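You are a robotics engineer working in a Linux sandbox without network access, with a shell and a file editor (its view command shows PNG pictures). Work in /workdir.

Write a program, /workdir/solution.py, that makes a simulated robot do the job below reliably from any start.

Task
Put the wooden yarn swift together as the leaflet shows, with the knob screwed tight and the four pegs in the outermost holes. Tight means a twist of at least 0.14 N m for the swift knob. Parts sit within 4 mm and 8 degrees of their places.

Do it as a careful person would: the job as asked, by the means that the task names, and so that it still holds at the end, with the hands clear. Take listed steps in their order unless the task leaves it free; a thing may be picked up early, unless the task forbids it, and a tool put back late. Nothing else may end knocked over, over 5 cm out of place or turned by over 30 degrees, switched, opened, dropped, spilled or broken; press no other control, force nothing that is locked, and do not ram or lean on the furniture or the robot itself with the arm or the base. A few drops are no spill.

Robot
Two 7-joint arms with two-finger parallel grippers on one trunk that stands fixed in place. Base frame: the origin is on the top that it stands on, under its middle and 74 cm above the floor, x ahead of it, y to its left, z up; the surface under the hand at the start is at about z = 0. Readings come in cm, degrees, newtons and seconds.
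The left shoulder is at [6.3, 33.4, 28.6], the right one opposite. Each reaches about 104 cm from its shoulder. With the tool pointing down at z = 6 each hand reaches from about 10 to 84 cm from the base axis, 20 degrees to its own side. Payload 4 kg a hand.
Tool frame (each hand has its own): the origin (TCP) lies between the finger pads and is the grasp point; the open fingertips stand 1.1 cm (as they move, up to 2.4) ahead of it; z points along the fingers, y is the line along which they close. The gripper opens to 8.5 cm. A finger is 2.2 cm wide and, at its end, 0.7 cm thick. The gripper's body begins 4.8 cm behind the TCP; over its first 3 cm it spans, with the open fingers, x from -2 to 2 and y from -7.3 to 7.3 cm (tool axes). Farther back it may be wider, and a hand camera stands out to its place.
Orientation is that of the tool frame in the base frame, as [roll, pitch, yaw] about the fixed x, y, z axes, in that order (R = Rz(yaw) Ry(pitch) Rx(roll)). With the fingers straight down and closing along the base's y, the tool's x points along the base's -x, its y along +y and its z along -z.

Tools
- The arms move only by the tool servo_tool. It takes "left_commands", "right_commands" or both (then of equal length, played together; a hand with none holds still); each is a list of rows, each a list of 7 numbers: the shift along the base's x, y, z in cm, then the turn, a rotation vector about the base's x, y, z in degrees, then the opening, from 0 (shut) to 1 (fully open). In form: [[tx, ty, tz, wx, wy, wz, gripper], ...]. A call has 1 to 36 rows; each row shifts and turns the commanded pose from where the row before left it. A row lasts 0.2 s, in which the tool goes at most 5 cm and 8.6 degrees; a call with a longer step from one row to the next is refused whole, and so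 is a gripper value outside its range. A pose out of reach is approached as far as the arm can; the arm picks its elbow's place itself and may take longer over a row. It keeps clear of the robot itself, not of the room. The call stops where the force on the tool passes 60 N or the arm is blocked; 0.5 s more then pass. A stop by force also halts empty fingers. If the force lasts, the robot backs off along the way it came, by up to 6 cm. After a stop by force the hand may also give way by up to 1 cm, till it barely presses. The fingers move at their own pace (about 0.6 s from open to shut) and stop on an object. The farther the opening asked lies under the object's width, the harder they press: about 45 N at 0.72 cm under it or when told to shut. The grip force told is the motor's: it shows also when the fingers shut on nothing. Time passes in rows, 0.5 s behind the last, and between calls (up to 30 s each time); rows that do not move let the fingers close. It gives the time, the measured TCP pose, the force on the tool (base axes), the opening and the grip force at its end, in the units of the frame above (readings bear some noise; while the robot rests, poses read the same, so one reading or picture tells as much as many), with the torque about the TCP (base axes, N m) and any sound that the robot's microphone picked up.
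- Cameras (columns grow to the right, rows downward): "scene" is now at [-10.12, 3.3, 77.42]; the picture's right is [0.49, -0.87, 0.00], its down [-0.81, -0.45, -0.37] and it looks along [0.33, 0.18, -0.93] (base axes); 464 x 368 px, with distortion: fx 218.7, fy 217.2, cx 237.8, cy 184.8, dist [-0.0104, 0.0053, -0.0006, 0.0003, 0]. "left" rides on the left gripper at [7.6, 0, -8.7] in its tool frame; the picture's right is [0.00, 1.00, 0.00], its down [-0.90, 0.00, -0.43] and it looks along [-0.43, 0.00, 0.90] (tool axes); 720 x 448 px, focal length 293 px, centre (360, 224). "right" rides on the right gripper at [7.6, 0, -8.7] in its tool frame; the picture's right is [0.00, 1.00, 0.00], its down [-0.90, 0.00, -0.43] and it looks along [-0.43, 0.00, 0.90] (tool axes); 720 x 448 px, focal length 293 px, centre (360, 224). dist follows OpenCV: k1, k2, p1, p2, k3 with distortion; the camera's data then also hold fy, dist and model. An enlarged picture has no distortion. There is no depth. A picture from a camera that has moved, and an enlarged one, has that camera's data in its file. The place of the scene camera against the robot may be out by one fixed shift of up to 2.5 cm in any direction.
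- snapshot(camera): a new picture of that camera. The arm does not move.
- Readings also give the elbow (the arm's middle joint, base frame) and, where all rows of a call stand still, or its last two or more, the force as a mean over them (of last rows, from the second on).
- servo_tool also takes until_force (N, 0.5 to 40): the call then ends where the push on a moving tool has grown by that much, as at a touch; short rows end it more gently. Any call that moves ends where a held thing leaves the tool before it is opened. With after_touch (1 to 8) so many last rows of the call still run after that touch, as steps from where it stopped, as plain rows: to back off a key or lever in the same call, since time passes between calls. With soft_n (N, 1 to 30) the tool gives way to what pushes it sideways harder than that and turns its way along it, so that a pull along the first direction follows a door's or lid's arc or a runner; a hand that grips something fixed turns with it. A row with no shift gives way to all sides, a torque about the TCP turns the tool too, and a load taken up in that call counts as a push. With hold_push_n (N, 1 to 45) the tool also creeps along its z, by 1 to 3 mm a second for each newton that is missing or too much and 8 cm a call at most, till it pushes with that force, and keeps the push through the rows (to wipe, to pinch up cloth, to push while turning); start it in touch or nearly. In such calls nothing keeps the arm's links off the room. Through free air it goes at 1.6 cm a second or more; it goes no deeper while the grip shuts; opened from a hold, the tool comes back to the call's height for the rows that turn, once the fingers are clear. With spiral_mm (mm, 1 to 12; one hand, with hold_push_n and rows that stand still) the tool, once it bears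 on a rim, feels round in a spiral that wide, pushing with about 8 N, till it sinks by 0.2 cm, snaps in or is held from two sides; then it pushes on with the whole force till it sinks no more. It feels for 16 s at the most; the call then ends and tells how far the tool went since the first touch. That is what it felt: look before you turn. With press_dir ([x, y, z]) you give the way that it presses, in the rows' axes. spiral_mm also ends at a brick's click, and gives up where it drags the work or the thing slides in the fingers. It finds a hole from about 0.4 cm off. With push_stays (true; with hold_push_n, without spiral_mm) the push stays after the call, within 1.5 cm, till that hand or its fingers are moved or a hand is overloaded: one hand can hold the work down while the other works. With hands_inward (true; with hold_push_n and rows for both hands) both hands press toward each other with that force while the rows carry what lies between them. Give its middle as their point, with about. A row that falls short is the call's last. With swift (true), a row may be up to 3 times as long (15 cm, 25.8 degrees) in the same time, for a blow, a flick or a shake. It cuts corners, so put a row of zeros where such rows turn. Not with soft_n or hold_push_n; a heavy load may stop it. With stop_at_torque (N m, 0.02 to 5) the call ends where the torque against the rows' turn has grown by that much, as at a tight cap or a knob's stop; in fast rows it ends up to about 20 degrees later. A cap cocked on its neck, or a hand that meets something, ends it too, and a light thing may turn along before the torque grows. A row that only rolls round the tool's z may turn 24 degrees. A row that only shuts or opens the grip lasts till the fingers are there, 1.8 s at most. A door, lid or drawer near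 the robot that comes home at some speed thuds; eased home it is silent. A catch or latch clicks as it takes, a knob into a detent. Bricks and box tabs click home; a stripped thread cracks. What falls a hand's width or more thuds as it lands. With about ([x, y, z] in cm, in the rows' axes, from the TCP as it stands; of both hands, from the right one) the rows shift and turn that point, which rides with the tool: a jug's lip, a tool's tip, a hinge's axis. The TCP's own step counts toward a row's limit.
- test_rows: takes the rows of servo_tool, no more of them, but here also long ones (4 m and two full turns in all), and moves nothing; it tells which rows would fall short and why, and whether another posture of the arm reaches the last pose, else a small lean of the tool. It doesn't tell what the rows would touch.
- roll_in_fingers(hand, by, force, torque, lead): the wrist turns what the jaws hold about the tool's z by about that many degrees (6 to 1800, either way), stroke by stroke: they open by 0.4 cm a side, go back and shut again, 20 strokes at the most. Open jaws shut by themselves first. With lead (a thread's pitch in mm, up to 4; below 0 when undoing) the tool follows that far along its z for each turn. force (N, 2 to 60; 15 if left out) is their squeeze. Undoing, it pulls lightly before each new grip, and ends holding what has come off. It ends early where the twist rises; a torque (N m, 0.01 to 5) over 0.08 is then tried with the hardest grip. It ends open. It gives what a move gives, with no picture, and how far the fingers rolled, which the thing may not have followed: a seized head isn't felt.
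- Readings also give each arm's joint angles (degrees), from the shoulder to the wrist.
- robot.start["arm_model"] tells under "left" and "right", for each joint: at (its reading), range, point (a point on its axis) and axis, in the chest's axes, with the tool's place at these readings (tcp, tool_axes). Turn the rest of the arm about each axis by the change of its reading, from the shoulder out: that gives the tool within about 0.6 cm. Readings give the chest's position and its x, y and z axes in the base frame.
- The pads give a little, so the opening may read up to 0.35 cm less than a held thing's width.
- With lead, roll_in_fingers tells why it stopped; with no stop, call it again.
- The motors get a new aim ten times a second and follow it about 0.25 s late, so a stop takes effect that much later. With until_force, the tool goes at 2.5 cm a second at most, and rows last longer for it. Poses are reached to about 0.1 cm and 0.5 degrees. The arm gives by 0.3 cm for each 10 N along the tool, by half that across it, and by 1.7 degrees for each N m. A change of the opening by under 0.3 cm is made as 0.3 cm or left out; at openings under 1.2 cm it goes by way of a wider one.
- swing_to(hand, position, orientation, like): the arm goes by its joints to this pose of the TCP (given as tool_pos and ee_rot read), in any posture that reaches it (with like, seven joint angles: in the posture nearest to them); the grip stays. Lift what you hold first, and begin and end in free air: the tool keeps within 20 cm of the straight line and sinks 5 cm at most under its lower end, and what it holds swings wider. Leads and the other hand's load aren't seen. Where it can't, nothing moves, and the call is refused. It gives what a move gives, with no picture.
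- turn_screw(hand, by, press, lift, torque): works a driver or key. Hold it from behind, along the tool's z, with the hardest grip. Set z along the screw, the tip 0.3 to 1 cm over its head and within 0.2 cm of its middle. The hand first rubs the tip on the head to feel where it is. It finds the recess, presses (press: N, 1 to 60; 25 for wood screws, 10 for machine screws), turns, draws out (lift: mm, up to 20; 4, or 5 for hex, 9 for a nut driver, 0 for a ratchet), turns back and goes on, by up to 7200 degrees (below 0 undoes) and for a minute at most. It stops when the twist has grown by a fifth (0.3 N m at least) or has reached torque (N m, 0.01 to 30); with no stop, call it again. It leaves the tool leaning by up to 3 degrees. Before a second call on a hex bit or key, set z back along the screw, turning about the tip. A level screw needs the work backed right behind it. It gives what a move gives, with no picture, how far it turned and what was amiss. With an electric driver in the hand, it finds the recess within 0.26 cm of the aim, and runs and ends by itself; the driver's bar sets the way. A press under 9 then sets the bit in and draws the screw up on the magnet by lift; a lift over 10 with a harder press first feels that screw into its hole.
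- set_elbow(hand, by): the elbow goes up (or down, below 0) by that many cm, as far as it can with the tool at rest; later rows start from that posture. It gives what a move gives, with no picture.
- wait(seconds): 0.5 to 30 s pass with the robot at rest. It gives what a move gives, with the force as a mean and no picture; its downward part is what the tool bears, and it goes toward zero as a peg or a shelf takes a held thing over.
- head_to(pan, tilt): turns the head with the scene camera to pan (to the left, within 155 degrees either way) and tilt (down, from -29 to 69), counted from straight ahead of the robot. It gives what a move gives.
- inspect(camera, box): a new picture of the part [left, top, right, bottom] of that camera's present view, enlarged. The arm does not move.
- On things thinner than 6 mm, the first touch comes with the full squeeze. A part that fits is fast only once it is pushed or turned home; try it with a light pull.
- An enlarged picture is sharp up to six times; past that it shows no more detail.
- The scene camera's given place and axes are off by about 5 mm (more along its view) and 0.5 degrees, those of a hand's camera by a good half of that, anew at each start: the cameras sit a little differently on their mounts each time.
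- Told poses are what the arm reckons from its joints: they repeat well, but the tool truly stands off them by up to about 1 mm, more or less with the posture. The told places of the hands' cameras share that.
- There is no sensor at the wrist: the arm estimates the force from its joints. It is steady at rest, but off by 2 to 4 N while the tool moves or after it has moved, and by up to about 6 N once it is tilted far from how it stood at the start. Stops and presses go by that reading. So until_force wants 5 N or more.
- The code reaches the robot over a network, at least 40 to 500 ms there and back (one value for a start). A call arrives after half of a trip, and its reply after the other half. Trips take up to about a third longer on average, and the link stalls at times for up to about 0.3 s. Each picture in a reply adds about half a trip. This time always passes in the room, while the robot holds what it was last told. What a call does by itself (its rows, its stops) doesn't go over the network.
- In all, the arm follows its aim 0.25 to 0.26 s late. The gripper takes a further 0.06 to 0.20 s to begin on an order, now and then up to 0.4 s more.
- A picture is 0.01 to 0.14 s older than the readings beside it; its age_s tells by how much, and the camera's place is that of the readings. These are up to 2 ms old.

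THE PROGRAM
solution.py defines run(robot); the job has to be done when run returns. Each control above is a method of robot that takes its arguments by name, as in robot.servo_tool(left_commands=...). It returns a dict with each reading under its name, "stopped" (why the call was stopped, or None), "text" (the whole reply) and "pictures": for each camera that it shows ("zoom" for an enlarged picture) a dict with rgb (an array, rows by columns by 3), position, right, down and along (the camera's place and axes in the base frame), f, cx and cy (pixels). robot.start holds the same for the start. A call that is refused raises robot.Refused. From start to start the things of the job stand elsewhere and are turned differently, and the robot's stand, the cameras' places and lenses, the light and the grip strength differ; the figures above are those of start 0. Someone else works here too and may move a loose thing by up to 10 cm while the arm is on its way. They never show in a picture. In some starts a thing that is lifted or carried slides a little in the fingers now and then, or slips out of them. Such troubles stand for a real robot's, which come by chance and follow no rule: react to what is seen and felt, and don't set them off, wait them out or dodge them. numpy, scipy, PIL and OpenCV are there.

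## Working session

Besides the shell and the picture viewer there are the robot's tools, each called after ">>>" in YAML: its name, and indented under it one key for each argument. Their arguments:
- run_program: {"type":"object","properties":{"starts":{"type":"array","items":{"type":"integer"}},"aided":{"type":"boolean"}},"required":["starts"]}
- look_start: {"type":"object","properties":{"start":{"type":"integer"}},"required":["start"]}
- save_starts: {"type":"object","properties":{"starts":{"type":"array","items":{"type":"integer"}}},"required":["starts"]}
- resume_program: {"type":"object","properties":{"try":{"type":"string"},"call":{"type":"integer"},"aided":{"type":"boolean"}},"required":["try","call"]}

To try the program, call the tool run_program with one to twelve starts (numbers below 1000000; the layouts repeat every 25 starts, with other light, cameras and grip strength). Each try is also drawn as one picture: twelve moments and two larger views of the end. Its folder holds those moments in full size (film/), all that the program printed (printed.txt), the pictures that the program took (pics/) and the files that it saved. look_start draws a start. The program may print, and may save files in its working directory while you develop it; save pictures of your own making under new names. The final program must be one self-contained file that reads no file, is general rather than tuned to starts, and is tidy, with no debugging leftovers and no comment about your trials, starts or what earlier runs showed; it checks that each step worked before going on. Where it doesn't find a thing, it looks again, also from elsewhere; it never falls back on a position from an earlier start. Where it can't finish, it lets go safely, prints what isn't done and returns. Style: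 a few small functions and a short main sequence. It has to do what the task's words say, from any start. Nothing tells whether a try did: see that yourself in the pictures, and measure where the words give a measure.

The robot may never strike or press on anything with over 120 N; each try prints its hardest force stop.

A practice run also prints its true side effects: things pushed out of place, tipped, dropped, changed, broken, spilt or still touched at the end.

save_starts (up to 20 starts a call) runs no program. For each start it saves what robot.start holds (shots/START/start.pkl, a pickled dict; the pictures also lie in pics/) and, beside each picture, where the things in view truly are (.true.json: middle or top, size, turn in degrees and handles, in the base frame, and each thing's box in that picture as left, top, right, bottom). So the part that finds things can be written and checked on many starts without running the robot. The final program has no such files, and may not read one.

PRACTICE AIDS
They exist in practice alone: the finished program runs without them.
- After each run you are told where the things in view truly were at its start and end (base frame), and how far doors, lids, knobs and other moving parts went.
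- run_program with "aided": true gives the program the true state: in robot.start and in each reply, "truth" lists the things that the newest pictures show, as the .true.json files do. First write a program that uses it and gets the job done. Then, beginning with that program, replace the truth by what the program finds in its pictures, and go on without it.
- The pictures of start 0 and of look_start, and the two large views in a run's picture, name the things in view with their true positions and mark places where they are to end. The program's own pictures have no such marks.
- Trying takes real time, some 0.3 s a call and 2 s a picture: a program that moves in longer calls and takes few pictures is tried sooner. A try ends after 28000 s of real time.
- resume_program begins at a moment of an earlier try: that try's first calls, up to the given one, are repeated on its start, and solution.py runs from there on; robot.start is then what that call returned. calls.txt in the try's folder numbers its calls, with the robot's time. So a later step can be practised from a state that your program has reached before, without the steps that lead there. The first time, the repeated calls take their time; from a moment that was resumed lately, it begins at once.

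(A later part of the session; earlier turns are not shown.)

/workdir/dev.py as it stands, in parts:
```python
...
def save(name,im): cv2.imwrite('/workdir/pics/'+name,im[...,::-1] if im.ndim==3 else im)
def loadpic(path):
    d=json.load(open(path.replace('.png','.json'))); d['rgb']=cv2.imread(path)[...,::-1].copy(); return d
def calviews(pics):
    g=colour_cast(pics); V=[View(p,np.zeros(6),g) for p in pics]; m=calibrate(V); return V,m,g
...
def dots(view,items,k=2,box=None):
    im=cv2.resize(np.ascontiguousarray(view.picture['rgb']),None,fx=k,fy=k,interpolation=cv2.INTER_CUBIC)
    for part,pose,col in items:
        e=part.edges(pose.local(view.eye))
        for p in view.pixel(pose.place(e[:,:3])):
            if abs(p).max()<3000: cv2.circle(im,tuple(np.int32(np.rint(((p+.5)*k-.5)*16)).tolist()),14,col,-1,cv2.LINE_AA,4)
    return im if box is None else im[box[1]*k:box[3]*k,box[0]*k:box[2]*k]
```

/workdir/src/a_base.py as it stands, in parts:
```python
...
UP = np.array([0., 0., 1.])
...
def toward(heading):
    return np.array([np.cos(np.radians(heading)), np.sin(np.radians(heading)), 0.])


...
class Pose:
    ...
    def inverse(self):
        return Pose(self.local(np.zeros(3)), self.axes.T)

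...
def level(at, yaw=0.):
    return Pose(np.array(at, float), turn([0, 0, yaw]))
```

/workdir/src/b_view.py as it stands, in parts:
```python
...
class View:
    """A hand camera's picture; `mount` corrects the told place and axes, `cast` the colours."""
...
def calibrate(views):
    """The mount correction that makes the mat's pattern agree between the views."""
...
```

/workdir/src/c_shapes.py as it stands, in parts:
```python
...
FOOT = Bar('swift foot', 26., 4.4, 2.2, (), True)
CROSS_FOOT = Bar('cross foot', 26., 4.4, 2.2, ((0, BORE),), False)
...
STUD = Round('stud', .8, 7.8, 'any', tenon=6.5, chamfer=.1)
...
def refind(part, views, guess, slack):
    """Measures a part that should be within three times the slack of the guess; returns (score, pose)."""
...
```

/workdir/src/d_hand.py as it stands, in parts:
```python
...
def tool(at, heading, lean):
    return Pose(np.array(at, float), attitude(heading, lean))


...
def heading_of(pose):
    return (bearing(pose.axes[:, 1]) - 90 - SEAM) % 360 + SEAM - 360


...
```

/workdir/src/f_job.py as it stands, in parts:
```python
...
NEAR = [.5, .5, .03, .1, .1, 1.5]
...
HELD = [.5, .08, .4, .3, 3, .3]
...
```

View /workdir/runs/052_start13/film.png

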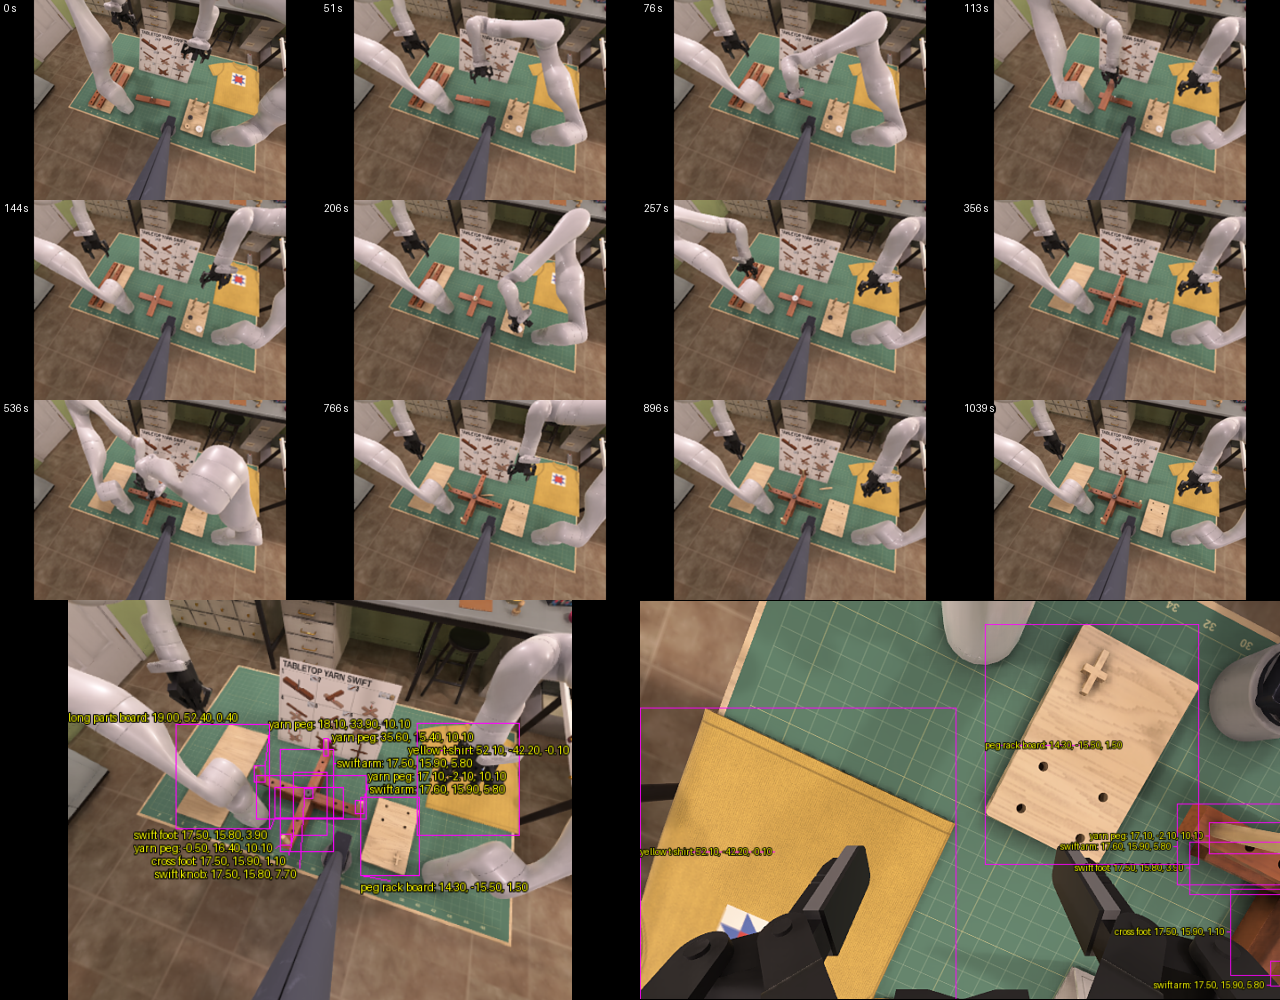

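>>> run_program:
  starts: [404,408,513,515,516,519,521,523,524,602,607,611]
  aided: false

```text
start 404: the program ran to its end; ended at 858 s after 461 calls; force stops 0; side effects: none; picture: runs/054_start404/film.png
truly, at the start (base frame, cm): swift foot middle [15.6, 14.3, 3.9], turned -82.0 degrees; cross foot middle [18.1, 44.8, 1.9], turned 5.0 degrees; swift arm middle [17.4, 51.7, 1.7], turned 5.0 degrees; swift arm middle [16.9, 58.3, 1.7], turned 5.0 degrees; wooden collar middle [8.6, -10.6, 3.2], turned -87.0 degrees; nylon washer middle [10.0, -18.5, 3.2], turned -87.0 degrees; yarn peg middle [21.1, -9.9, 5.6], turned -87.0 degrees; yarn peg middle [26.6, -9.6, 5.6], turned -87.0 degrees; yarn peg middle [21.5, -17.9, 5.6], turned -87.0 degrees; yarn peg middle [27.0, -17.6, 5.6], turned -87.0 degrees; swift knob middle [15.1, -10.7, 3.0], turned -87.0 degrees; yarn swift leaflet middle [49.5, 15.7, 13.3], turned -95.0 degrees; peg rack board middle [17.3, -14.1, 1.5], turned -87.0 degrees
truly, at the end (base frame, cm): swift foot middle [17.4, 15.7, 3.9], turned -94.0 degrees; cross foot middle [17.4, 15.7, 1.1], turned -4.0 degrees; swift arm middle [17.4, 15.8, 5.8], turned -94.0 degrees; swift arm middle [17.4, 15.8, 5.8], turned -3.0 degrees; yarn peg middle [35.3, 14.7, 10.1], turned -107.0 degrees; yarn peg middle [-0.6, 16.8, 10.1], turned -106.0 degrees; yarn peg middle [18.5, 33.7, 10.1], turned -169.0 degrees; yarn peg middle [16.2, -2.2, 10.1], turned -102.0 degrees; swift knob middle [17.4, 15.7, 7.7], turned -56.0 degrees; long parts board middle [17.5, 51.3, 0.4], turned -85.0 degrees; peg rack board middle [17.1, -14.0, 1.5], turned -86.0 degrees; yellow t-shirt middle [52.1, -42.2, -0.1], its own corners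 (two of the hem, then the upper outer ends) [[28.9, -25.9, 0.2], [28.9, -59.2, 0.2], [63.3, -60.4, -8.7], [63.6, -17.3, 0.3]], the middle of its top edge [72.4, -42.5, 0.2], 100% lying open
The swift is together.

start 408: the program ran to its end; ended at 829 s after 438 calls; force stops 0; side effects: none; picture: runs/054_start408/film.png
truly, at the start (base frame, cm): swift foot middle [16.4, 13.1, 3.9], turned -94.0 degrees; cross foot middle [19.9, 46.3, 1.9], turned 1.0 degrees; swift arm middle [19.7, 53.3, 1.7], turned 1.0 degrees; swift arm middle [19.6, 59.9, 1.7], turned 1.0 degrees; wooden collar middle [6.1, -14.5, 3.2], turned -80.0 degrees; nylon washer middle [8.5, -22.3, 3.2], turned -80.0 degrees; yarn peg middle [18.4, -12.4, 5.6], turned -80.0 degrees; yarn peg middle [23.8, -11.5, 5.6], turned -80.0 degrees; yarn peg middle [19.8, -20.3, 5.6], turned -80.0 degrees; yarn peg middle [25.2, -19.3, 5.6], turned -80.0 degrees; swift knob middle [12.6, -13.9, 3.0], turned -80.0 degrees; yarn swift leaflet middle [51.4, 18.9, 13.3], turned -81.0 degrees; peg rack board middle [15.2, -17.0, 1.5], turned -80.0 degrees; yellow t-shirt middle [52.1, -42.2, -0.1], its own corners (two of the hem, then the upper outer ends) [[29.0, -25.8, 0.2], [29.0, -59.2, 0.2], [63.4, -60.4, -8.7], [63.6, -17.3, 0.3]], the middle of its top edge [72.4, -42.5, 0.2], 100% lying open
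truly, at the end (base frame, cm): swift foot middle [17.9, 15.5, 3.9], turned -93.0 degrees; cross foot middle [17.9, 15.5, 1.1], turned -3.0 degrees; swift arm middle [17.9, 15.5, 5.8], turned -92.0 degrees; swift arm middle [17.9, 15.5, 5.8], turned -2.0 degrees; yarn peg middle [-0.1, 16.1, 10.1], turned -86.0 degrees; yarn peg middle [17.3, -2.6, 10.1], turned -95.0 degrees; yarn peg middle [36.0, 14.8, 10.1], turned -107.0 degrees; yarn peg middle [18.5, 33.4, 10.1], turned 175.0 degrees; swift knob middle [17.9, 15.5, 7.7], turned -36.0 degrees; long parts board middle [19.7, 52.9, 0.4], turned -89.0 degrees; peg rack board middle [15.2, -17.0, 1.5], turned -80.0 degrees; yellow t-shirt middle [52.1, -42.2, -0.1], its own corners (two of the hem, then the upper outer ends) [[29.0, -25.8, 0.2], [29.0, -59.2, 0.2], [63.4, -60.4, -8.7], [63.6, -17.3, 0.3]], the middle of its top edge [72.4, -42.5, 0.2], 100% lying open
The swift is together.

start 513: the program ran to its end; ended at 857 s after 462 calls; force stops 0; side effects: none; picture: runs/054_start513/film.png
truly, at the start (base frame, cm): swift foot middle [16.6, 17.2, 3.9], turned -84.0 degrees; cross foot middle [19.0, 45.8, 1.9], turned 0.0 degrees; swift arm middle [19.0, 52.8, 1.7], turned 0.0 degrees; swift arm middle [19.0, 59.4, 1.7], turned 0.0 degrees; wooden collar middle [5.9, -11.3, 3.2], turned -92.0 degrees; nylon washer middle [6.7, -19.3, 3.2], turned -92.0 degrees; yarn peg middle [18.4, -11.6, 5.6], turned -92.0 degrees; yarn peg middle [23.9, -11.8, 5.6], turned -92.0 degrees; yarn peg middle [18.2, -19.6, 5.6], turned -92.0 degrees; yarn peg middle [23.7, -19.8, 5.6], turned -92.0 degrees; swift knob middle [12.4, -11.9, 3.0], turned -92.0 degrees; yarn swift leaflet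 middle [49.3, 17.4, 13.3], turned -90.0 degrees; peg rack board middle [14.3, -15.5, 1.5], turned -92.0 degrees; long parts board middle [19.0, 52.4, 0.4], turned -90.0 degrees
truly, at the end (base frame, cm): swift foot middle [18.2, 15.4, 3.9], turned -93.0 degrees; cross foot middle [18.2, 15.4, 1.1], turned -3.0 degrees; swift arm middle [18.2, 15.4, 5.8], turned -92.0 degrees; swift arm middle [18.2, 15.4, 5.8], turned -2.0 degrees; yarn peg middle [36.2, 14.8, 10.1], turned -86.0 degrees; yarn peg middle [17.7, -2.6, 10.1], turned -106.0 degrees; yarn peg middle [18.8, 33.4, 10.1], turned 178.0 degrees; yarn peg middle [0.3, 16.0, 10.1], turned -106.0 degrees; swift knob middle [18.2, 15.4, 7.7], turned -60.0 degrees; long parts board middle [19.0, 52.4, 0.4], turned -90.0 degrees; peg rack board middle [14.3, -15.5, 1.5], turned -92.0 degrees; yellow t-shirt middle [52.1, -42.2, -0.1], its own corners (two of the hem, then the upper outer ends) [[28.9, -25.9, 0.2], [28.9, -59.2, 0.2], [63.3, -60.4, -8.7], [63.6, -17.3, 0.3]], the middle of its top edge [72.4, -42.5, 0.2], 100% lying open
swift foot: the swift foot is not where it was expected
The swift is together.

start 515: the program ran to its end; ended at 842 s after 496 calls; force stops 0; side effects: none; picture: runs/054_start515/film.png
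truly, at the start (base frame, cm): swift foot middle [16.2, 14.3, 3.9], turned -108.0 degrees; cross foot middle [19.5, 44.6, 1.9], turned -1.0 degrees; swift arm middle [19.6, 51.6, 1.7], turned -1.0 degrees; swift arm middle [19.7, 58.2, 1.7], turned -1.0 degrees; wooden collar middle [7.9, -11.3, 3.2], turned -90.0 degrees; nylon washer middle [8.9, -19.3, 3.2], turned -90.0 degrees; yarn peg middle [20.4, -11.3, 5.6], turned -90.0 degrees; yarn peg middle [25.9, -11.3, 5.6], turned -90.0 degrees; yarn peg middle [20.4, -19.3, 5.6], turned -90.0 degrees; yarn peg middle [25.9, -19.3, 5.6], turned -90.0 degrees; swift knob middle [14.4, -11.8, 3.0], turned -90.0 degrees; yarn swift leaflet middle [53.5, 13.4, 13.3], turned -102.0 degrees; peg rack board middle [16.4, -15.3, 1.5], turned -90.0 degrees; yellow t-shirt middle [52.1, -42.2, -0.1], its own corners (two of the hem, then the upper outer ends) [[28.9, -25.9, 0.2], [28.9, -59.2, 0.2], [63.3, -60.4, -8.7], [63.6, -17.3, 0.3]], the middle of its top edge [72.4, -42.5, 0.2], 100% lying open
truly, at the end (base frame, cm): swift foot middle [17.9, 14.6, 3.9], turned -94.0 degrees; cross foot middle [17.9, 14.7, 1.1], turned -4.0 degrees; swift arm middle [18.0, 14.7, 5.8], turned -93.0 degrees; swift arm middle [18.0, 14.6, 5.8], turned -3.0 degrees; yarn peg middle [17.1, -3.3, 10.1], turned -106.0 degrees; yarn peg middle [36.0, 13.7, 10.1], turned -104.0 degrees; yarn peg middle [18.9, 32.6, 10.1], turned -168.0 degrees; yarn peg middle [0.0, 15.6, 10.1], turned -109.0 degrees; swift knob middle [17.9, 14.6, 7.7], turned -64.0 degrees; long parts board middle [19.6, 51.2, 0.4], turned -91.0 degrees; peg rack board middle [16.5, -15.4, 1.5], turned -89.0 degrees; yellow t-shirt middle [52.1, -42.2, -0.1],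 its own corners (two of the hem, then the upper outer ends) [[28.9, -25.9, 0.2], [28.9, -59.2, 0.2], [63.3, -60.4, -8.7], [63.6, -17.3, 0.3]], the middle of its top edge [72.4, -42.5, 0.2], 100% lying open
swift foot: the swift foot is not where it was expected
The swift is together.

start 516: the program ran to its end; ended at 833 s after 399 calls; force stops 0; side effects: none; picture: runs/054_start516/film.png
truly, at the start (base frame, cm): swift foot middle [17.0, 13.8, 3.9], turned -112.0 degrees; cross foot middle [18.5, 43.2, 1.9], turned 2.0 degrees; swift arm middle [18.2, 50.2, 1.7], turned 2.0 degrees; swift arm middle [17.9, 56.8, 1.7], turned 2.0 degrees; wooden collar middle [10.1, -9.8, 3.2], turned -99.0 degrees; nylon washer middle [9.8, -17.9, 3.2], turned -99.0 degrees; yarn peg middle [22.5, -11.9, 5.6], turned -99.0 degrees; yarn peg middle [27.9, -12.8, 5.6], turned -99.0 degrees; yarn peg middle [21.2, -19.8, 5.6], turned -99.0 degrees; yarn peg middle [26.6, -20.6, 5.6], turned -99.0 degrees; swift knob middle [16.5, -11.4, 3.0], turned -99.0 degrees; yarn swift leaflet middle [49.8, 14.8, 13.3], turned -87.0 degrees; long parts board middle [18.2, 49.8, 0.4], turned -88.0 degrees; peg rack board middle [17.9, -15.2, 1.5], turned -99.0 degrees
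truly, at the end (base frame, cm): swift foot middle [17.7, 15.6, 3.9], turned -94.0 degrees; cross foot middle [17.6, 15.6, 1.1], turned -4.0 degrees; swift arm middle [17.6, 15.7, 5.8], turned -93.0 degrees; swift arm middle [17.6, 15.7, 5.8], turned -3.0 degrees; yarn peg middle [16.5, -2.3, 10.1], turned -114.0 degrees; yarn peg middle [-0.3, 16.7, 10.1], turned -107.0 degrees; yarn peg middle [35.6, 14.7, 10.1], turned -78.0 degrees; yarn peg middle [18.7, 33.6, 10.1], turned -168.0 degrees; swift knob middle [17.7, 15.6, 7.7], turned -64.0 degrees; long parts board middle [18.2, 49.8, 0.4], turned -88.0 degrees; peg rack board middle [17.8, -15.1, 1.5], turned -99.0 degrees; yellow t-shirt middle [52.1, -42.2, -0.1], its own corners (two of the hem, then the upper outer ends) [[28.9, -25.9, 0.2], [28.9, -59.2, 0.2], [63.3, -60.4, -8.7], [63.6, -17.3, 0.3]], the middle of its top edge [72.4, -42.5, 0.2], 100% lying open
The swift is together.

start 519: the program ran to its end; ended at 3280 s after 2083 calls; force stops 0; side effects: none; picture: runs/054_start519/film.png
truly, at the start (base frame, cm): swift foot middle [16.8, 17.9, 3.9], turned -92.0 degrees; cross foot middle [19.1, 43.5, 1.9], turned 0.0 degrees; swift arm middle [19.1, 50.5, 1.7], turned 0.0 degrees; swift arm middle [19.1, 57.1, 1.7], turned 0.0 degrees; wooden collar middle [5.1, -14.4, 3.2], turned -79.0 degrees; nylon washer middle [7.6, -22.1, 3.2], turned -79.0 degrees; yarn peg middle [17.4, -12.1, 5.6], turned -79.0 degrees; yarn peg middle [22.8, -11.1, 5.6], turned -79.0 degrees; yarn peg middle [18.9, -20.0, 5.6], turned -79.0 degrees; yarn peg middle [24.3, -19.0, 5.6], turned -79.0 degrees; swift knob middle [11.6, -13.7, 3.0], turned -79.0 degrees; yarn swift leaflet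 middle [53.6, 14.8, 13.3], turned -99.0 degrees; peg rack board middle [14.2, -16.8, 1.5], turned -79.0 degrees; yellow t-shirt middle [52.1, -42.2, -0.1], its own corners (two of the hem, then the upper outer ends) [[28.9, -25.9, 0.2], [28.9, -59.2, 0.2], [63.3, -60.4, -8.7], [63.6, -17.3, 0.3]], the middle of its top edge [72.4, -42.5, 0.2], 100% lying open
truly, at the end (base frame, cm): swift foot middle [17.5, 15.8, 3.9], turned -90.0 degrees; cross foot middle [17.5, 15.8, 1.1], turned 0.0 degrees; swift arm middle [17.5, 15.8, 5.8], turned -90.0 degrees; swift arm middle [17.5, 57.3, 1.7], turned -1.0 degrees; nylon washer middle [17.6, 15.8, 4.6], turned -139.0 degrees; yarn peg middle [17.4, -12.1, 5.6], turned -79.0 degrees; yarn peg middle [22.8, -11.1, 5.6], turned -79.0 degrees; yarn peg middle [18.9, -20.0, 5.6], turned -79.0 degrees; yarn peg middle [24.3, -19.0, 5.6], turned -79.0 degrees; swift knob middle [11.6, -13.7, 3.0], turned -79.0 degrees; long parts board middle [19.1, 50.1, 0.4], turned -90.0 degrees; peg rack board middle [14.2, -16.8, 1.5], turned -79.0 degrees; yellow t-shirt middle [52.1, -42.2, -0.1], its own corners (two of the hem, then the upper outer ends) [[28.9, -25.9, 0.2], [28.9, -59.2, 0.2], [63.3, -60.4, -8.7], [63.6, -17.3, 0.3]], the middle of its top edge [72.4, -42.5, 0.2], 100% lying open
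cross foot: the cross foot does not go on
cross foot: the cross foot does not go on
cross foot: the cross foot does not go on
lower arm: the lower arm does not go on
lower arm: the lower arm does not go on
lower arm: the lower arm does not go on
lower arm: the lower arm does not go on
upper arm: the upper arm does not go on
upper arm: the upper arm does not go on
upper arm: the upper arm does not go on
upper arm: the upper arm does not go on
upper arm: the upper arm does not go on
upper arm: the upper arm does not go on
Stopped: the upper arm is not in its place. Not done: upper arm, knob, peg, peg, peg, peg

start 521: the program ran to its end; ended at 863 s after 435 calls; force stops 0; side effects: none; picture: runs/054_start521/film.png
truly, at the start (base frame, cm): swift foot middle [16.8, 14.7, 3.9], turned -80.0 degrees; cross foot middle [18.5, 44.3, 1.9], turned -2.0 degrees; swift arm middle [18.7, 51.3, 1.7], turned -2.0 degrees; swift arm middle [18.9, 57.9, 1.7], turned -2.0 degrees; wooden collar middle [9.7, -11.2, 3.2], turned -92.0 degrees; nylon washer middle [10.5, -19.3, 3.2], turned -92.0 degrees; yarn peg middle [22.2, -11.6, 5.6], turned -92.0 degrees; yarn peg middle [27.7, -11.8, 5.6], turned -92.0 degrees; yarn peg middle [21.9, -19.6, 5.6], turned -92.0 degrees; yarn peg middle [27.4, -19.8, 5.6], turned -92.0 degrees; swift knob middle [16.2, -11.9, 3.0], turned -92.0 degrees; long parts board middle [18.7, 50.9, 0.4], turned -92.0 degrees; yarn swift leaflet middle [51.4, 13.5, 13.3], turned -90.0 degrees; peg rack board middle [18.1, -15.5, 1.5], turned -92.0 degrees
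truly, at the end (base frame, cm): swift foot middle [17.6, 15.1, 3.9], turned -94.0 degrees; cross foot middle [17.6, 15.1, 1.1], turned -4.0 degrees; swift arm middle [17.5, 15.1, 5.8], turned -95.0 degrees; swift arm middle [17.5, 15.1, 5.8], turned -5.0 degrees; yarn peg middle [16.0, -2.9, 10.1], turned -107.0 degrees; yarn peg middle [35.4, 13.6, 10.1], turned -107.0 degrees; yarn peg middle [19.0, 33.0, 10.1], turned 179.0 degrees; yarn peg middle [-0.4, 16.7, 10.1], turned -119.0 degrees; swift knob middle [17.6, 15.1, 7.7], turned -61.0 degrees; long parts board middle [18.7, 50.9, 0.4], turned -92.0 degrees; peg rack board middle [17.9, -15.4, 1.5], turned -91.0 degrees; yellow t-shirt middle [52.1, -42.2, -0.1], its own corners (two of the hem, then the upper outer ends) [[29.0, -25.8, 0.2], [29.0, -59.2, 0.2], [63.4, -60.4, -8.7], [63.6, -17.3, 0.3]], the middle of its top edge [72.4, -42.5, 0.2], 100% lying open
The swift is together.

start 523: the program ran to its end; ended at 895 s after 411 calls; force stops 0; side effects: none; picture: runs/054_start523/film.png
truly, at the start (base frame, cm): swift foot middle [15.7, 15.4, 3.9], turned -106.0 degrees; cross foot middle [18.3, 44.1, 1.9], turned -2.0 degrees; swift arm middle [18.5, 51.1, 1.7], turned -2.0 degrees; swift arm middle [18.8, 57.7, 1.7], turned -2.0 degrees; wooden collar middle [10.5, -8.7, 3.2], turned -101.0 degrees; nylon washer middle [9.9, -16.8, 3.2], turned -101.0 degrees; yarn peg middle [22.7, -11.2, 5.6], turned -101.0 degrees; yarn peg middle [28.1, -12.3, 5.6], turned -101.0 degrees; yarn peg middle [21.1, -19.1, 5.6], turned -101.0 degrees; yarn peg middle [26.5, -20.2, 5.6], turned -101.0 degrees; swift knob middle [16.8, -10.5, 3.0], turned -101.0 degrees; yarn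 swift leaflet middle [47.9, 15.6, 13.3], turned -83.0 degrees; peg rack board middle [18.0, -14.3, 1.5], turned -101.0 degrees; long parts board middle [18.5, 50.7, 0.4], turned -92.0 degrees
truly, at the end (base frame, cm): swift foot middle [17.8, 15.6, 3.9], turned -94.0 degrees; cross foot middle [17.8, 15.6, 1.1], turned -4.0 degrees; swift arm middle [17.8, 15.6, 5.8], turned -94.0 degrees; swift arm middle [17.8, 15.6, 5.8], turned -4.0 degrees; yarn peg middle [16.5, -2.3, 10.1], turned -109.0 degrees; yarn peg middle [19.0, 33.6, 10.1], turned 154.0 degrees; yarn peg middle [35.7, 14.4, 10.1], turned -45.0 degrees; yarn peg middle [-0.2, 16.9, 10.1], turned -127.0 degrees; swift knob middle [17.8, 15.6, 7.7], turned -69.0 degrees; long parts board middle [18.5, 50.7, 0.4], turned -92.0 degrees; peg rack board middle [18.0, -14.3, 1.5], turned -101.0 degrees; yellow t-shirt middle [52.1, -42.2, -0.1], its own corners (two of the hem, then the upper outer ends) [[28.9, -25.9, 0.2], [28.9, -59.2, 0.2], [63.3, -60.4, -8.7], [63.6, -17.3, 0.3]], the middle of its top edge [72.4, -42.5, 0.2], 100% lying open
The swift is together.

start 524: the program ran to its end; ended at 817 s after 478 calls; force stops 0; side effects: none; picture: runs/054_start524/film.png
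truly, at the start (base frame, cm): swift foot middle [16.8, 14.2, 3.9], turned -97.0 degrees; cross foot middle [18.6, 43.5, 1.9], turned 4.0 degrees; swift arm middle [18.1, 50.5, 1.7], turned 4.0 degrees; swift arm middle [17.7, 57.1, 1.7], turned 4.0 degrees; wooden collar middle [8.4, -11.6, 3.2], turned -92.0 degrees; nylon washer middle [9.1, -19.7, 3.2], turned -92.0 degrees; yarn peg middle [20.9, -12.1, 5.6], turned -92.0 degrees; yarn peg middle [26.4, -12.3, 5.6], turned -92.0 degrees; yarn peg middle [20.6, -20.1, 5.6], turned -92.0 degrees; yarn peg middle [26.1, -20.3, 5.6], turned -92.0 degrees; swift knob middle [14.9, -12.4, 3.0], turned -92.0 degrees; yarn swift leaflet middle [48.8, 14.9, 13.3], turned -86.0 degrees; long parts board middle [18.1, 50.1, 0.4], turned -86.0 degrees; peg rack board middle [16.8, -15.9, 1.5], turned -92.0 degrees
truly, at the end (base frame, cm): swift foot middle [17.6, 15.2, 3.9], turned -92.0 degrees; cross foot middle [17.6, 15.2, 1.1], turned -3.0 degrees; swift arm middle [17.6, 15.1, 5.8], turned -91.0 degrees; swift arm middle [17.6, 15.2, 5.8], turned -1.0 degrees; yarn peg middle [17.2, -2.9, 10.1], turned -107.0 degrees; yarn peg middle [18.0, 33.1, 10.1], turned 164.0 degrees; yarn peg middle [-0.4, 15.6, 10.1], turned -107.0 degrees; yarn peg middle [35.6, 14.8, 10.1], turned -106.0 degrees; swift knob middle [17.6, 15.2, 7.7], turned -73.0 degrees; long parts board middle [18.1, 50.1, 0.4], turned -86.0 degrees; peg rack board middle [16.8, -15.9, 1.5], turned -92.0 degrees; yellow t-shirt middle [52.1, -42.2, -0.1], its own corners (two of the hem, then the upper outer ends) [[28.9, -25.9, 0.2], [28.9, -59.2, 0.2], [63.3, -60.4, -8.7], [63.6, -17.3, 0.3]], the middle of its top edge [72.4, -42.5, 0.2],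 100% lying open
knob: the knob is not where it was expected
The swift is together.

start 602: the program ran to its end; ended at 856 s after 478 calls; force stops 0; side effects: none; picture: runs/054_start602/film.png
truly, at the start (base frame, cm): swift foot middle [17.0, 16.9, 3.9], turned -84.0 degrees; cross foot middle [19.3, 46.3, 1.9], turned -4.0 degrees; swift arm middle [19.8, 53.3, 1.7], turned -4.0 degrees; swift arm middle [20.2, 59.9, 1.7], turned -4.0 degrees; wooden collar middle [7.6, -12.9, 3.2], turned -87.0 degrees; nylon washer middle [9.0, -20.8, 3.2], turned -87.0 degrees; yarn peg middle [20.1, -12.3, 5.6], turned -87.0 degrees; yarn peg middle [25.6, -12.1, 5.6], turned -87.0 degrees; yarn peg middle [20.5, -20.3, 5.6], turned -87.0 degrees; yarn peg middle [26.0, -20.1, 5.6], turned -87.0 degrees; swift knob middle [14.2, -13.1, 3.0], turned -87.0 degrees; yarn swift leaflet middle [51.9, 18.3, 13.3], turned -85.0 degrees; peg rack board middle [16.3, -16.5, 1.5], turned -87.0 degrees
truly, at the end (base frame, cm): swift foot middle [17.5, 15.4, 3.9], turned -95.0 degrees; cross foot middle [17.6, 15.4, 1.1], turned -5.0 degrees; swift arm middle [17.5, 15.5, 5.8], turned -97.0 degrees; swift arm middle [17.5, 15.5, 5.8], turned -7.0 degrees; yarn peg middle [15.3, -2.4, 10.1], turned -103.0 degrees; yarn peg middle [35.4, 13.2, 10.1], turned -102.0 degrees; yarn peg middle [19.8, 33.3, 10.1], turned -178.0 degrees; yarn peg middle [-0.4, 17.7, 10.1], turned -116.0 degrees; swift knob middle [17.5, 15.4, 7.7], turned -91.0 degrees; long parts board middle [19.7, 52.9, 0.4], turned -94.0 degrees; peg rack board middle [16.3, -16.5, 1.5], turned -88.0 degrees; yellow t-shirt middle [52.1, -42.2, -0.1], its own corners (two of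 the hem, then the upper outer ends) [[29.0, -25.8, 0.2], [29.0, -59.2, 0.2], [63.4, -60.4, -8.7], [63.6, -17.3, 0.3]], the middle of its top edge [72.4, -42.5, 0.2], 100% lying open
knob: the knob is not where it was expected
The swift is together.

start 607: the program ran to its end; ended at 766 s after 426 calls; force stops 0; side effects: none; picture: runs/054_start607/film.png
truly, at the start (base frame, cm): swift foot middle [16.7, 15.1, 3.9], turned -80.0 degrees; cross foot middle [19.2, 42.0, 1.9], turned -1.0 degrees; swift arm middle [19.3, 49.0, 1.7], turned -1.0 degrees; swift arm middle [19.4, 55.6, 1.7], turned -1.0 degrees; wooden collar middle [6.5, -10.2, 3.2], turned -94.0 degrees; nylon washer middle [6.9, -18.3, 3.2], turned -94.0 degrees; yarn peg middle [19.0, -11.1, 5.6], turned -94.0 degrees; yarn peg middle [24.4, -11.5, 5.6], turned -94.0 degrees; yarn peg middle [18.4, -19.1, 5.6], turned -94.0 degrees; yarn peg middle [23.9, -19.4, 5.6], turned -94.0 degrees; swift knob middle [12.9, -11.2, 3.0], turned -94.0 degrees; yarn swift leaflet middle [48.9, 13.4, 13.3], turned -106.0 degrees; long parts board middle [19.3, 48.6, 0.4], turned -91.0 degrees; peg rack board middle [14.7, -14.8, 1.5], turned -94.0 degrees
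truly, at the end (base frame, cm): swift foot middle [17.6, 15.8, 3.9], turned -95.0 degrees; cross foot middle [17.5, 15.9, 1.1], turned -5.0 degrees; swift arm middle [17.6, 15.9, 5.8], turned -95.0 degrees; swift arm middle [17.6, 15.9, 5.8], turned -5.0 degrees; yarn peg middle [35.6, 14.3, 10.1], turned -139.0 degrees; yarn peg middle [16.0, -2.1, 10.1], turned -108.0 degrees; yarn peg middle [19.1, 33.8, 10.1], turned 178.0 degrees; yarn peg middle [-0.4, 17.5, 10.1], turned -121.0 degrees; swift knob middle [17.6, 15.8, 7.7], turned -168.0 degrees; long parts board middle [19.3, 48.6, 0.4], turned -91.0 degrees; peg rack board middle [14.7, -14.8, 1.5], turned -94.0 degrees; yellow t-shirt middle [52.1, -42.2, -0.1], its own corners (two of the hem, then the upper outer ends) [[28.9, -25.9, 0.2], [28.9, -59.2, 0.2], [63.3, -60.4, -8.7], [63.6, -17.3, 0.3]], the middle of its top edge [72.4, -42.5, 0.2], 100% lying open
The swift is together.

start 611: the program ran to its end; ended at 796 s after 440 calls; force stops 0; side effects: none; picture: runs/054_start611/film.png
truly, at the start (base frame, cm): swift foot middle [16.5, 17.3, 3.9], turned -88.0 degrees; cross foot middle [18.6, 45.0, 1.9], turned -1.0 degrees; swift arm middle [18.8, 52.0, 1.7], turned -1.0 degrees; swift arm middle [18.9, 58.6, 1.7], turned -1.0 degrees; wooden collar middle [7.8, -12.2, 3.2], turned -85.0 degrees; nylon washer middle [9.5, -20.1, 3.2], turned -85.0 degrees; yarn peg middle [20.3, -11.1, 5.6], turned -85.0 degrees; yarn peg middle [25.8, -10.6, 5.6], turned -85.0 degrees; yarn peg middle [21.0, -19.0, 5.6], turned -85.0 degrees; yarn peg middle [26.5, -18.5, 5.6], turned -85.0 degrees; swift knob middle [14.4, -12.1, 3.0], turned -85.0 degrees; yarn swift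 leaflet middle [52.1, 16.3, 13.3], turned -80.0 degrees; peg rack board middle [16.7, -15.4, 1.5], turned -85.0 degrees
truly, at the end (base frame, cm): swift foot middle [17.3, 15.5, 3.9], turned -94.0 degrees; cross foot middle [17.3, 15.4, 1.1], turned -4.0 degrees; swift arm middle [17.3, 15.5, 5.8], turned -95.0 degrees; swift arm middle [17.3, 15.5, 5.8], turned -4.0 degrees; yarn peg middle [35.2, 14.3, 10.1], turned -80.0 degrees; yarn peg middle [15.8, -2.4, 10.1], turned -100.0 degrees; yarn peg middle [18.8, 33.5, 10.1], turned -170.0 degrees; yarn peg middle [-0.7, 16.8, 10.1], turned -112.0 degrees; swift knob middle [17.3, 15.5, 7.7], turned -54.0 degrees; long parts board middle [18.8, 51.6, 0.4], turned -91.0 degrees; peg rack board middle [16.5, -15.3, 1.5], turned -84.0 degrees; yellow t-shirt middle [52.1, -42.2, -0.1], its own corners (two of the hem, then the upper outer ends) [[28.9, -25.9, 0.2], [28.9, -59.2, 0.2], [63.3, -60.4, -8.7], [63.6, -17.3, 0.3]], the middle of its top edge [72.4, -42.5, 0.2], 100% lying open
The swift is together.
```

```bash
cd /workdir; ls runs/054_start519/pics/*.png | wc -l; ls runs/054_start519/pics | grep png | tr '\n' ' ' | cut -c1-420; echo; cat > t15.py <<'P'
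from dev import *
def cal(run,side):
    fs=sorted(glob.glob(f'runs/{run}/pics/*_{side}.png'))[1:5]
    V,m,c=calviews([loadpic(f) for f in fs]); return V,m,c
if __name__=='__main__':
  for run in ['054_start519','052_start19','054_start521','054_start523','054_start602']:
    for side in 'left','right':
        V,m,c=cal(run,side); print(run,side,m,'cast',c,calibrate.debug)
P
python3 t15.py
```

```text
191
000_left.png 000_right.png 000_scene.png 008_left.png 010_left.png 013_left.png 015_left.png 021_right.png 024_right.png 026_right.png 029_right.png 033_right.png 035_right.png 039_right.png 054_right.png 056_right.png 063_left.png 066_left.png 070_left.png 078_zoom.png 080_zoom.png 1022_zoom.png 1069_left.png 1071_left.png 1077_right.png 1079_right.png 1085_left.png 1087_left.png 1089_left.png 1092_left.png 1098_zoo

054_start519 left [-0.16  0.6   0.17 -0.09  0.22  0.02] cast [ 4.83  0.05 -0.08] (np.float64(0.011670778046941166), [88, 115, 100, 61, 2, 143])
054_start519 right [ 0.07  0.1  -0.49 -0.05 -0.08 -0.12] cast [ 4.55 -0.01 -0.12] (np.float64(0.015530600955034224), [104, 104, 158, 94, 130, 139])
052_start19 left [-0.24  0.04  0.75 -0.3  -0.01  0.1 ] cast [ 4.65 -0.02 -0.1 ] (np.float64(0.006231013286219778), [99, 122, 108, 79, 69, 158])
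052_start19 right [ 0.05 -0.16 -0.63 -0.25 -0.13 -0.28] cast [ 4.8   0.04 -0.07] (np.float64(0.009990165534498274), [98, 103, 157, 96, 130, 141])
054_start521 left [-0.05  0.18 -0.07 -0.18  0.1  -0.18] cast [ 4.73  0.1  -0.01] (np.float64(0.013619494667725718), [95, 119, 102, 106, 97, 146])
054_start521 right [-0.    0.02  0.52  0.18 -0.06  0.  ] cast [ 4.71  0.11 -0.01] (np.float64(0.030232684036818114), [106, 115, 142, 95, 129, 139])
054_start523 left [-0.    0.14  0.11 -0.21  0.16 -0.24] cast [ 4.78  0.05 -0.11] (np.float64(0.018071260520351906), [70, 90, 73, 82, 67, 116])
054_start523 right [-0.14 -0.03  0.1   0.28  0.18  0.14] cast [ 4.67  0.05 -0.07] (np.float64(0.009805577854812064), [89, 88, 126, 76, 119, 123])
054_start602 left [ 0.2   0.17 -0.18 -0.29 -0.06 -0.02] cast [4.51 0.07 0.02] (np.float64(0.013790032193318424), [96, 117, 104, 102, 88, 139])
054_start602 right [ 0.41  0.22  0.54 -0.26 -0.1  -0.23] cast [ 4.72 -0.02 -0.06] (np.float64(0.0075174422688020215), [122, 138, 163, 122, 149, 154])
```

```bash
cd /workdir; cat > t16.py <<'P'
from t15 import *
run='054_start519'
V,m,c=cal(run,'left')
fs=sorted(glob.glob(f'runs/{run}/pics/*_zoom.png'),key=lambda f:int(f.split('/')[-1].split('_')[0]))
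ims=[]
for f in fs[:7]:
    v=View(loadpic(f),m,c)
    if v.tool.at[2]>14 or abs(v.tool.at[1]-19)>1.5: continue
    h=heading_of(v.tool); g=level(v.tool.at-4.9*toward(h)-2.85*UP,h)
    s,p=refind(CROSS_FOOT,[v],g,HELD); s2,st=refind(STUD,[v],level([17.5,15.8,0]),[.4,.4,.02,.1,.1,.1]); s3,ft=refind(FOOT,[v],level([17.5,15.8,0],-90),NEAR)
    held=v.tool.inverse()@p
    print(f[-13:],v.tool.at,'bar %.2f'%s,p.at,'%.1f %.1f'%(p.yaw,p.tilt),'held',held.at,'stud %.2f'%s2,st.at,'foot %.2f'%s3,ft.at)
    ims.append(dots(v,[(CROSS_FOOT,p,(0,255,255)),(STUD,st,(255,0,255))],k=2))
print(ims[0].shape); save('a.png',ims[0])
P
python3 t16.py; sed -n 70,135p runs/054_start519/calls.txt | awk '{printf "%s:%s:%s ", $1,$2,substr($4,1,4)}'
```

```text
/078_zoom.png [22.64 19.03 12.66] bar 0.96 [18.08 19.06  9.69] -0.3 0.5 held [3.12 0.02 4.46] stud 0.90 [18.   15.54  0.  ] foot 0.81 [18.   15.58 -0.04]
/080_zoom.png [22.21 19.01 12.83] bar 0.94 [17.69 19.04  9.84] -0.4 0.5 held [3.12 0.01 4.44] stud 0.89 [17.98 15.58  0.  ] foot 0.79 [17.99 15.6  -0.04]
/118_zoom.png [22.19 19.07 12.75] bar 0.94 [17.61 19.08  9.81] 0.1 0.9 held [3.16 0.01 4.43] stud 0.89 [17.95 15.53  0.  ] foot 0.82 [17.97 15.59 -0.03]
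/154_zoom.png [22.17 19.08 12.81] bar 0.95 [17.64 19.08  9.83] 0.1 0.3 held [3.17 0.01 4.4 ] stud 0.81 [17.93 15.58  0.  ] foot 0.81 [17.95 15.59 -0.04]
/237_zoom.png [22.59 19.04 12.67] bar 0.95 [18.06 19.04  9.71] 0.1 0.3 held [ 3.11 -0.01  4.43] stud 0.78 [17.94 15.58  0.  ] foot 0.81 [17.95 15.58 -0.04]
/240_zoom.png [22.23 19.08 12.75] bar 0.94 [17.73 19.08  9.75] 0.1 0.3 held [ 3.11 -0.01  4.42] stud 0.93 [17.94 15.54  0.  ] foot 0.81 [17.96 15.59 -0.05]
/274_zoom.png [22.19 19.01 12.78] bar 0.95 [17.66 19.01  9.86] 0.2 0.7 held [ 3.15 -0.01  4.37] stud 0.76 [17.94 15.59  0.  ] foot 0.83 [17.94 15.59 -0.04]
(896, 1440, 3)
70:125.6:serv 71:127.4:serv 72:128.3:serv 73:130.0:serv 74:131.0:serv 75:132.7:serv 76:133.6:serv 77:135.5:serv 78:136.4:serv 79:138.2:serv 80:139.1:serv 81:140.9:serv 82:141.8:serv 83:143.9:serv 84:144.9:serv 85:146.5:serv 86:147.4:serv 87:149.2:serv 88:150.3:serv 89:152.1:serv 90:153.0:serv 91:154.9:serv 92:155.8:serv 93:159.6:serv 94:161.4:serv 95:162.3:serv 96:162.5:insp 97:164.7:serv 98:165.8:serv 99:168.2:serv 100:169.1:serv 101:171.0:serv 102:171.9:serv 103:173.6:serv 104:174.6:serv 105:176.4:serv 106:177.4:serv 107:179.3:serv 108:180.3:serv 109:182.2:serv 110:183.1:serv 111:184.8:serv 112:185.8:serv 113:187.5:serv 114:188.5:serv 115:190.4:serv 116:191.4:serv 117:193.1:serv 118:194.1:serv 119:195.8:serv 120:196.9:serv 121:198.7:serv 122:199.7:serv 123:201.4:serv 124:202.3:serv 125:204.3:serv 126:205.8:serv 127:206.8:serv 128:207.1:insp 129:209.1:serv 130:210.2:serv 131:212.7:serv 132:213.7:serv 133:215.4:serv 134:216.4:serv 135:218.3:serv 
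```

View /workdir/pics/a.png

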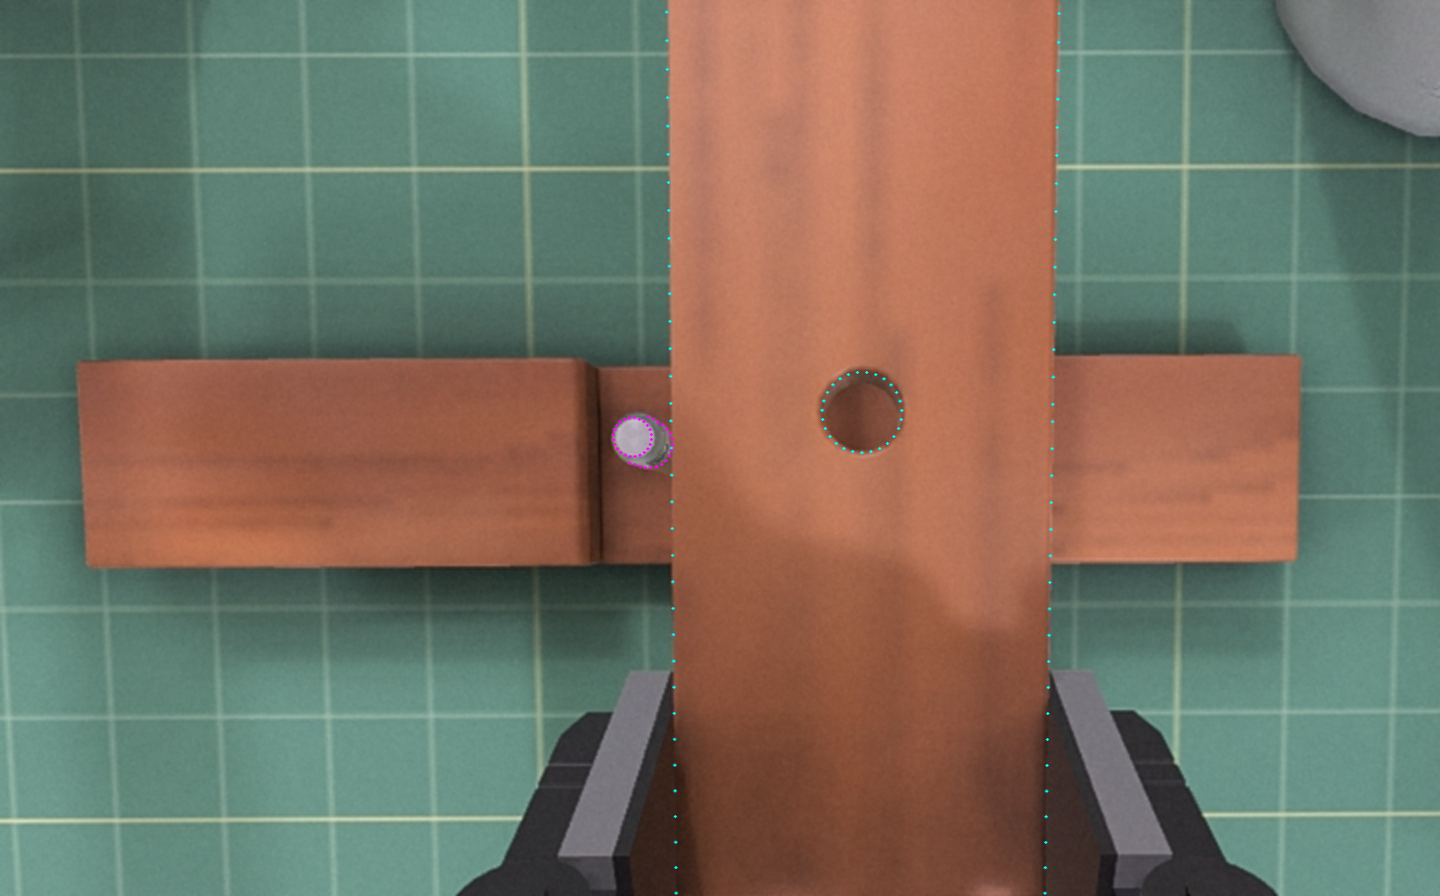

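```bash
cd /workdir; cat > t17.py <<'P'
from t15 import *
from multiprocessing import Pool
def job(run):
    V,m,c=cal(run,'left'); d1=calibrate.debug
    m2=calibrate(V); d2=calibrate.debug
    out=f'{run} m {m} {d1[1]} again {m2} {d2[1]}\n'
    fs=sorted(glob.glob(f'runs/{run}/pics/*_zoom.png'),key=lambda f:int(f.split('/')[-1].split('_')[0]))
    for f in fs[:1]:
      for mm in m,m2:
        v=View(loadpic(f),mm,c); h=heading_of(v.tool); g=level(v.tool.at-4.9*toward(h)-2.85*UP,h)
        s,p=refind(CROSS_FOOT,[v],g,HELD); at=[p.at[0],p.at[1]-3.6,0]
        s2,st=refind(STUD,[v],level(at),[.4,.4,.02,.1,.1,.1]); s3,ft=refind(FOOT,[v],level(st.at,-90),[.3,.3,.6,.1,.1,1.5])
        out+=f'     held {(v.tool.inverse()@p).at} stud {s2:.2f} {st.at} foot free z {s3:.2f} {ft.at}\n'
    return out
print(''.join(Pool(6).map(job,['054_start519','052_start19','054_start521','054_start523','054_start602','054_start516'])))
P
python3 t17.py
```

```text
054_start519 m [-0.16  0.6   0.17 -0.09  0.22  0.02] [88, 115, 100, 61, 2, 143] again [-0.16  0.6   0.18 -0.09  0.21  0.02] [89, 115, 96, 101, 92, 145]
     held [3.12 0.02 4.46] stud 0.91 [18.   15.53  0.  ] foot free z 0.82 [18.   15.57 -0.08]
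     held [3.12 0.02 4.47] stud 0.92 [17.99 15.53  0.  ] foot free z 0.82 [18.   15.57 -0.08]
052_start19 m [-0.24  0.04  0.75 -0.3  -0.01  0.1 ] [99, 122, 108, 79, 69, 158] again [-0.24  0.04  0.75 -0.3  -0.    0.1 ] [94, 121, 101, 100, 88, 152]
     held [3.29 0.06 4.56] stud 0.89 [17.86 15.32  0.  ] foot free z 0.80 [17.88 15.38 -0.01]
     held [3.3  0.06 4.56] stud 0.89 [17.86 15.32  0.  ] foot free z 0.80 [17.88 15.38 -0.01]
054_start521 m [-0.05  0.18 -0.07 -0.18  0.1  -0.18] [95, 119, 102, 106, 97, 146] again [-0.05  0.18 -0.07 -0.19  0.1  -0.18] [94, 119, 108, 105, 96, 149]
     held [ 3.5  -0.02  4.6 ] stud 0.89 [18.1  15.47  0.  ] foot free z 0.79 [18.13 15.55  0.02]
     held [ 3.5  -0.02  4.61] stud 0.89 [18.1  15.47  0.  ] foot free z 0.80 [18.13 15.55  0.02]
054_start523 m [-0.    0.14  0.11 -0.21  0.16 -0.24] [70, 90, 73, 82, 67, 116] again [ 0.    0.15  0.11 -0.2   0.16 -0.24] [68, 87, 75, 84, 61, 115]
     held [ 3.47 -0.02  4.56] stud 0.91 [17.99 15.68  0.  ] foot free z 0.78 [18.01 15.72 -0.04]
     held [ 3.47 -0.01  4.56] stud 0.94 [17.99 15.67  0.  ] foot free z 0.79 [18.01 15.72 -0.04]
054_start602 m [ 0.2   0.17 -0.18 -0.29 -0.06 -0.02] [96, 117, 104, 102, 88, 139] again [ 0.2   0.17 -0.18 -0.29 -0.06 -0.02] [101, 121, 109, 104, 95, 144]
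     held [3.45 0.02 4.62] stud 0.78 [18.04 15.53 -0.  ] foot free z 0.85 [18.06 15.56 -0.16]
     held [3.45 0.03 4.62] stud 0.76 [18.05 15.58 -0.  ] foot free z 0.84 [18.06 15.56 -0.16]
054_start516 m [ 0.25 -0.14 -0.09 -0.17 -0.06  0.27] [79, 103, 84, 93, 80, 126] again [ 0.25 -0.13 -0.09 -0.16 -0.06  0.27] [78, 106, 86, 96, 82, 127]
     held [3.33 0.03 4.51] stud 0.89 [17.94 15.59  0.  ] foot free z 0.80 [17.93 15.64 -0.15]
     held [3.33 0.03 4.5 ] stud 0.89 [17.94 15.6   0.  ] foot free z 0.80 [17.93 15.64 -0.15]
```

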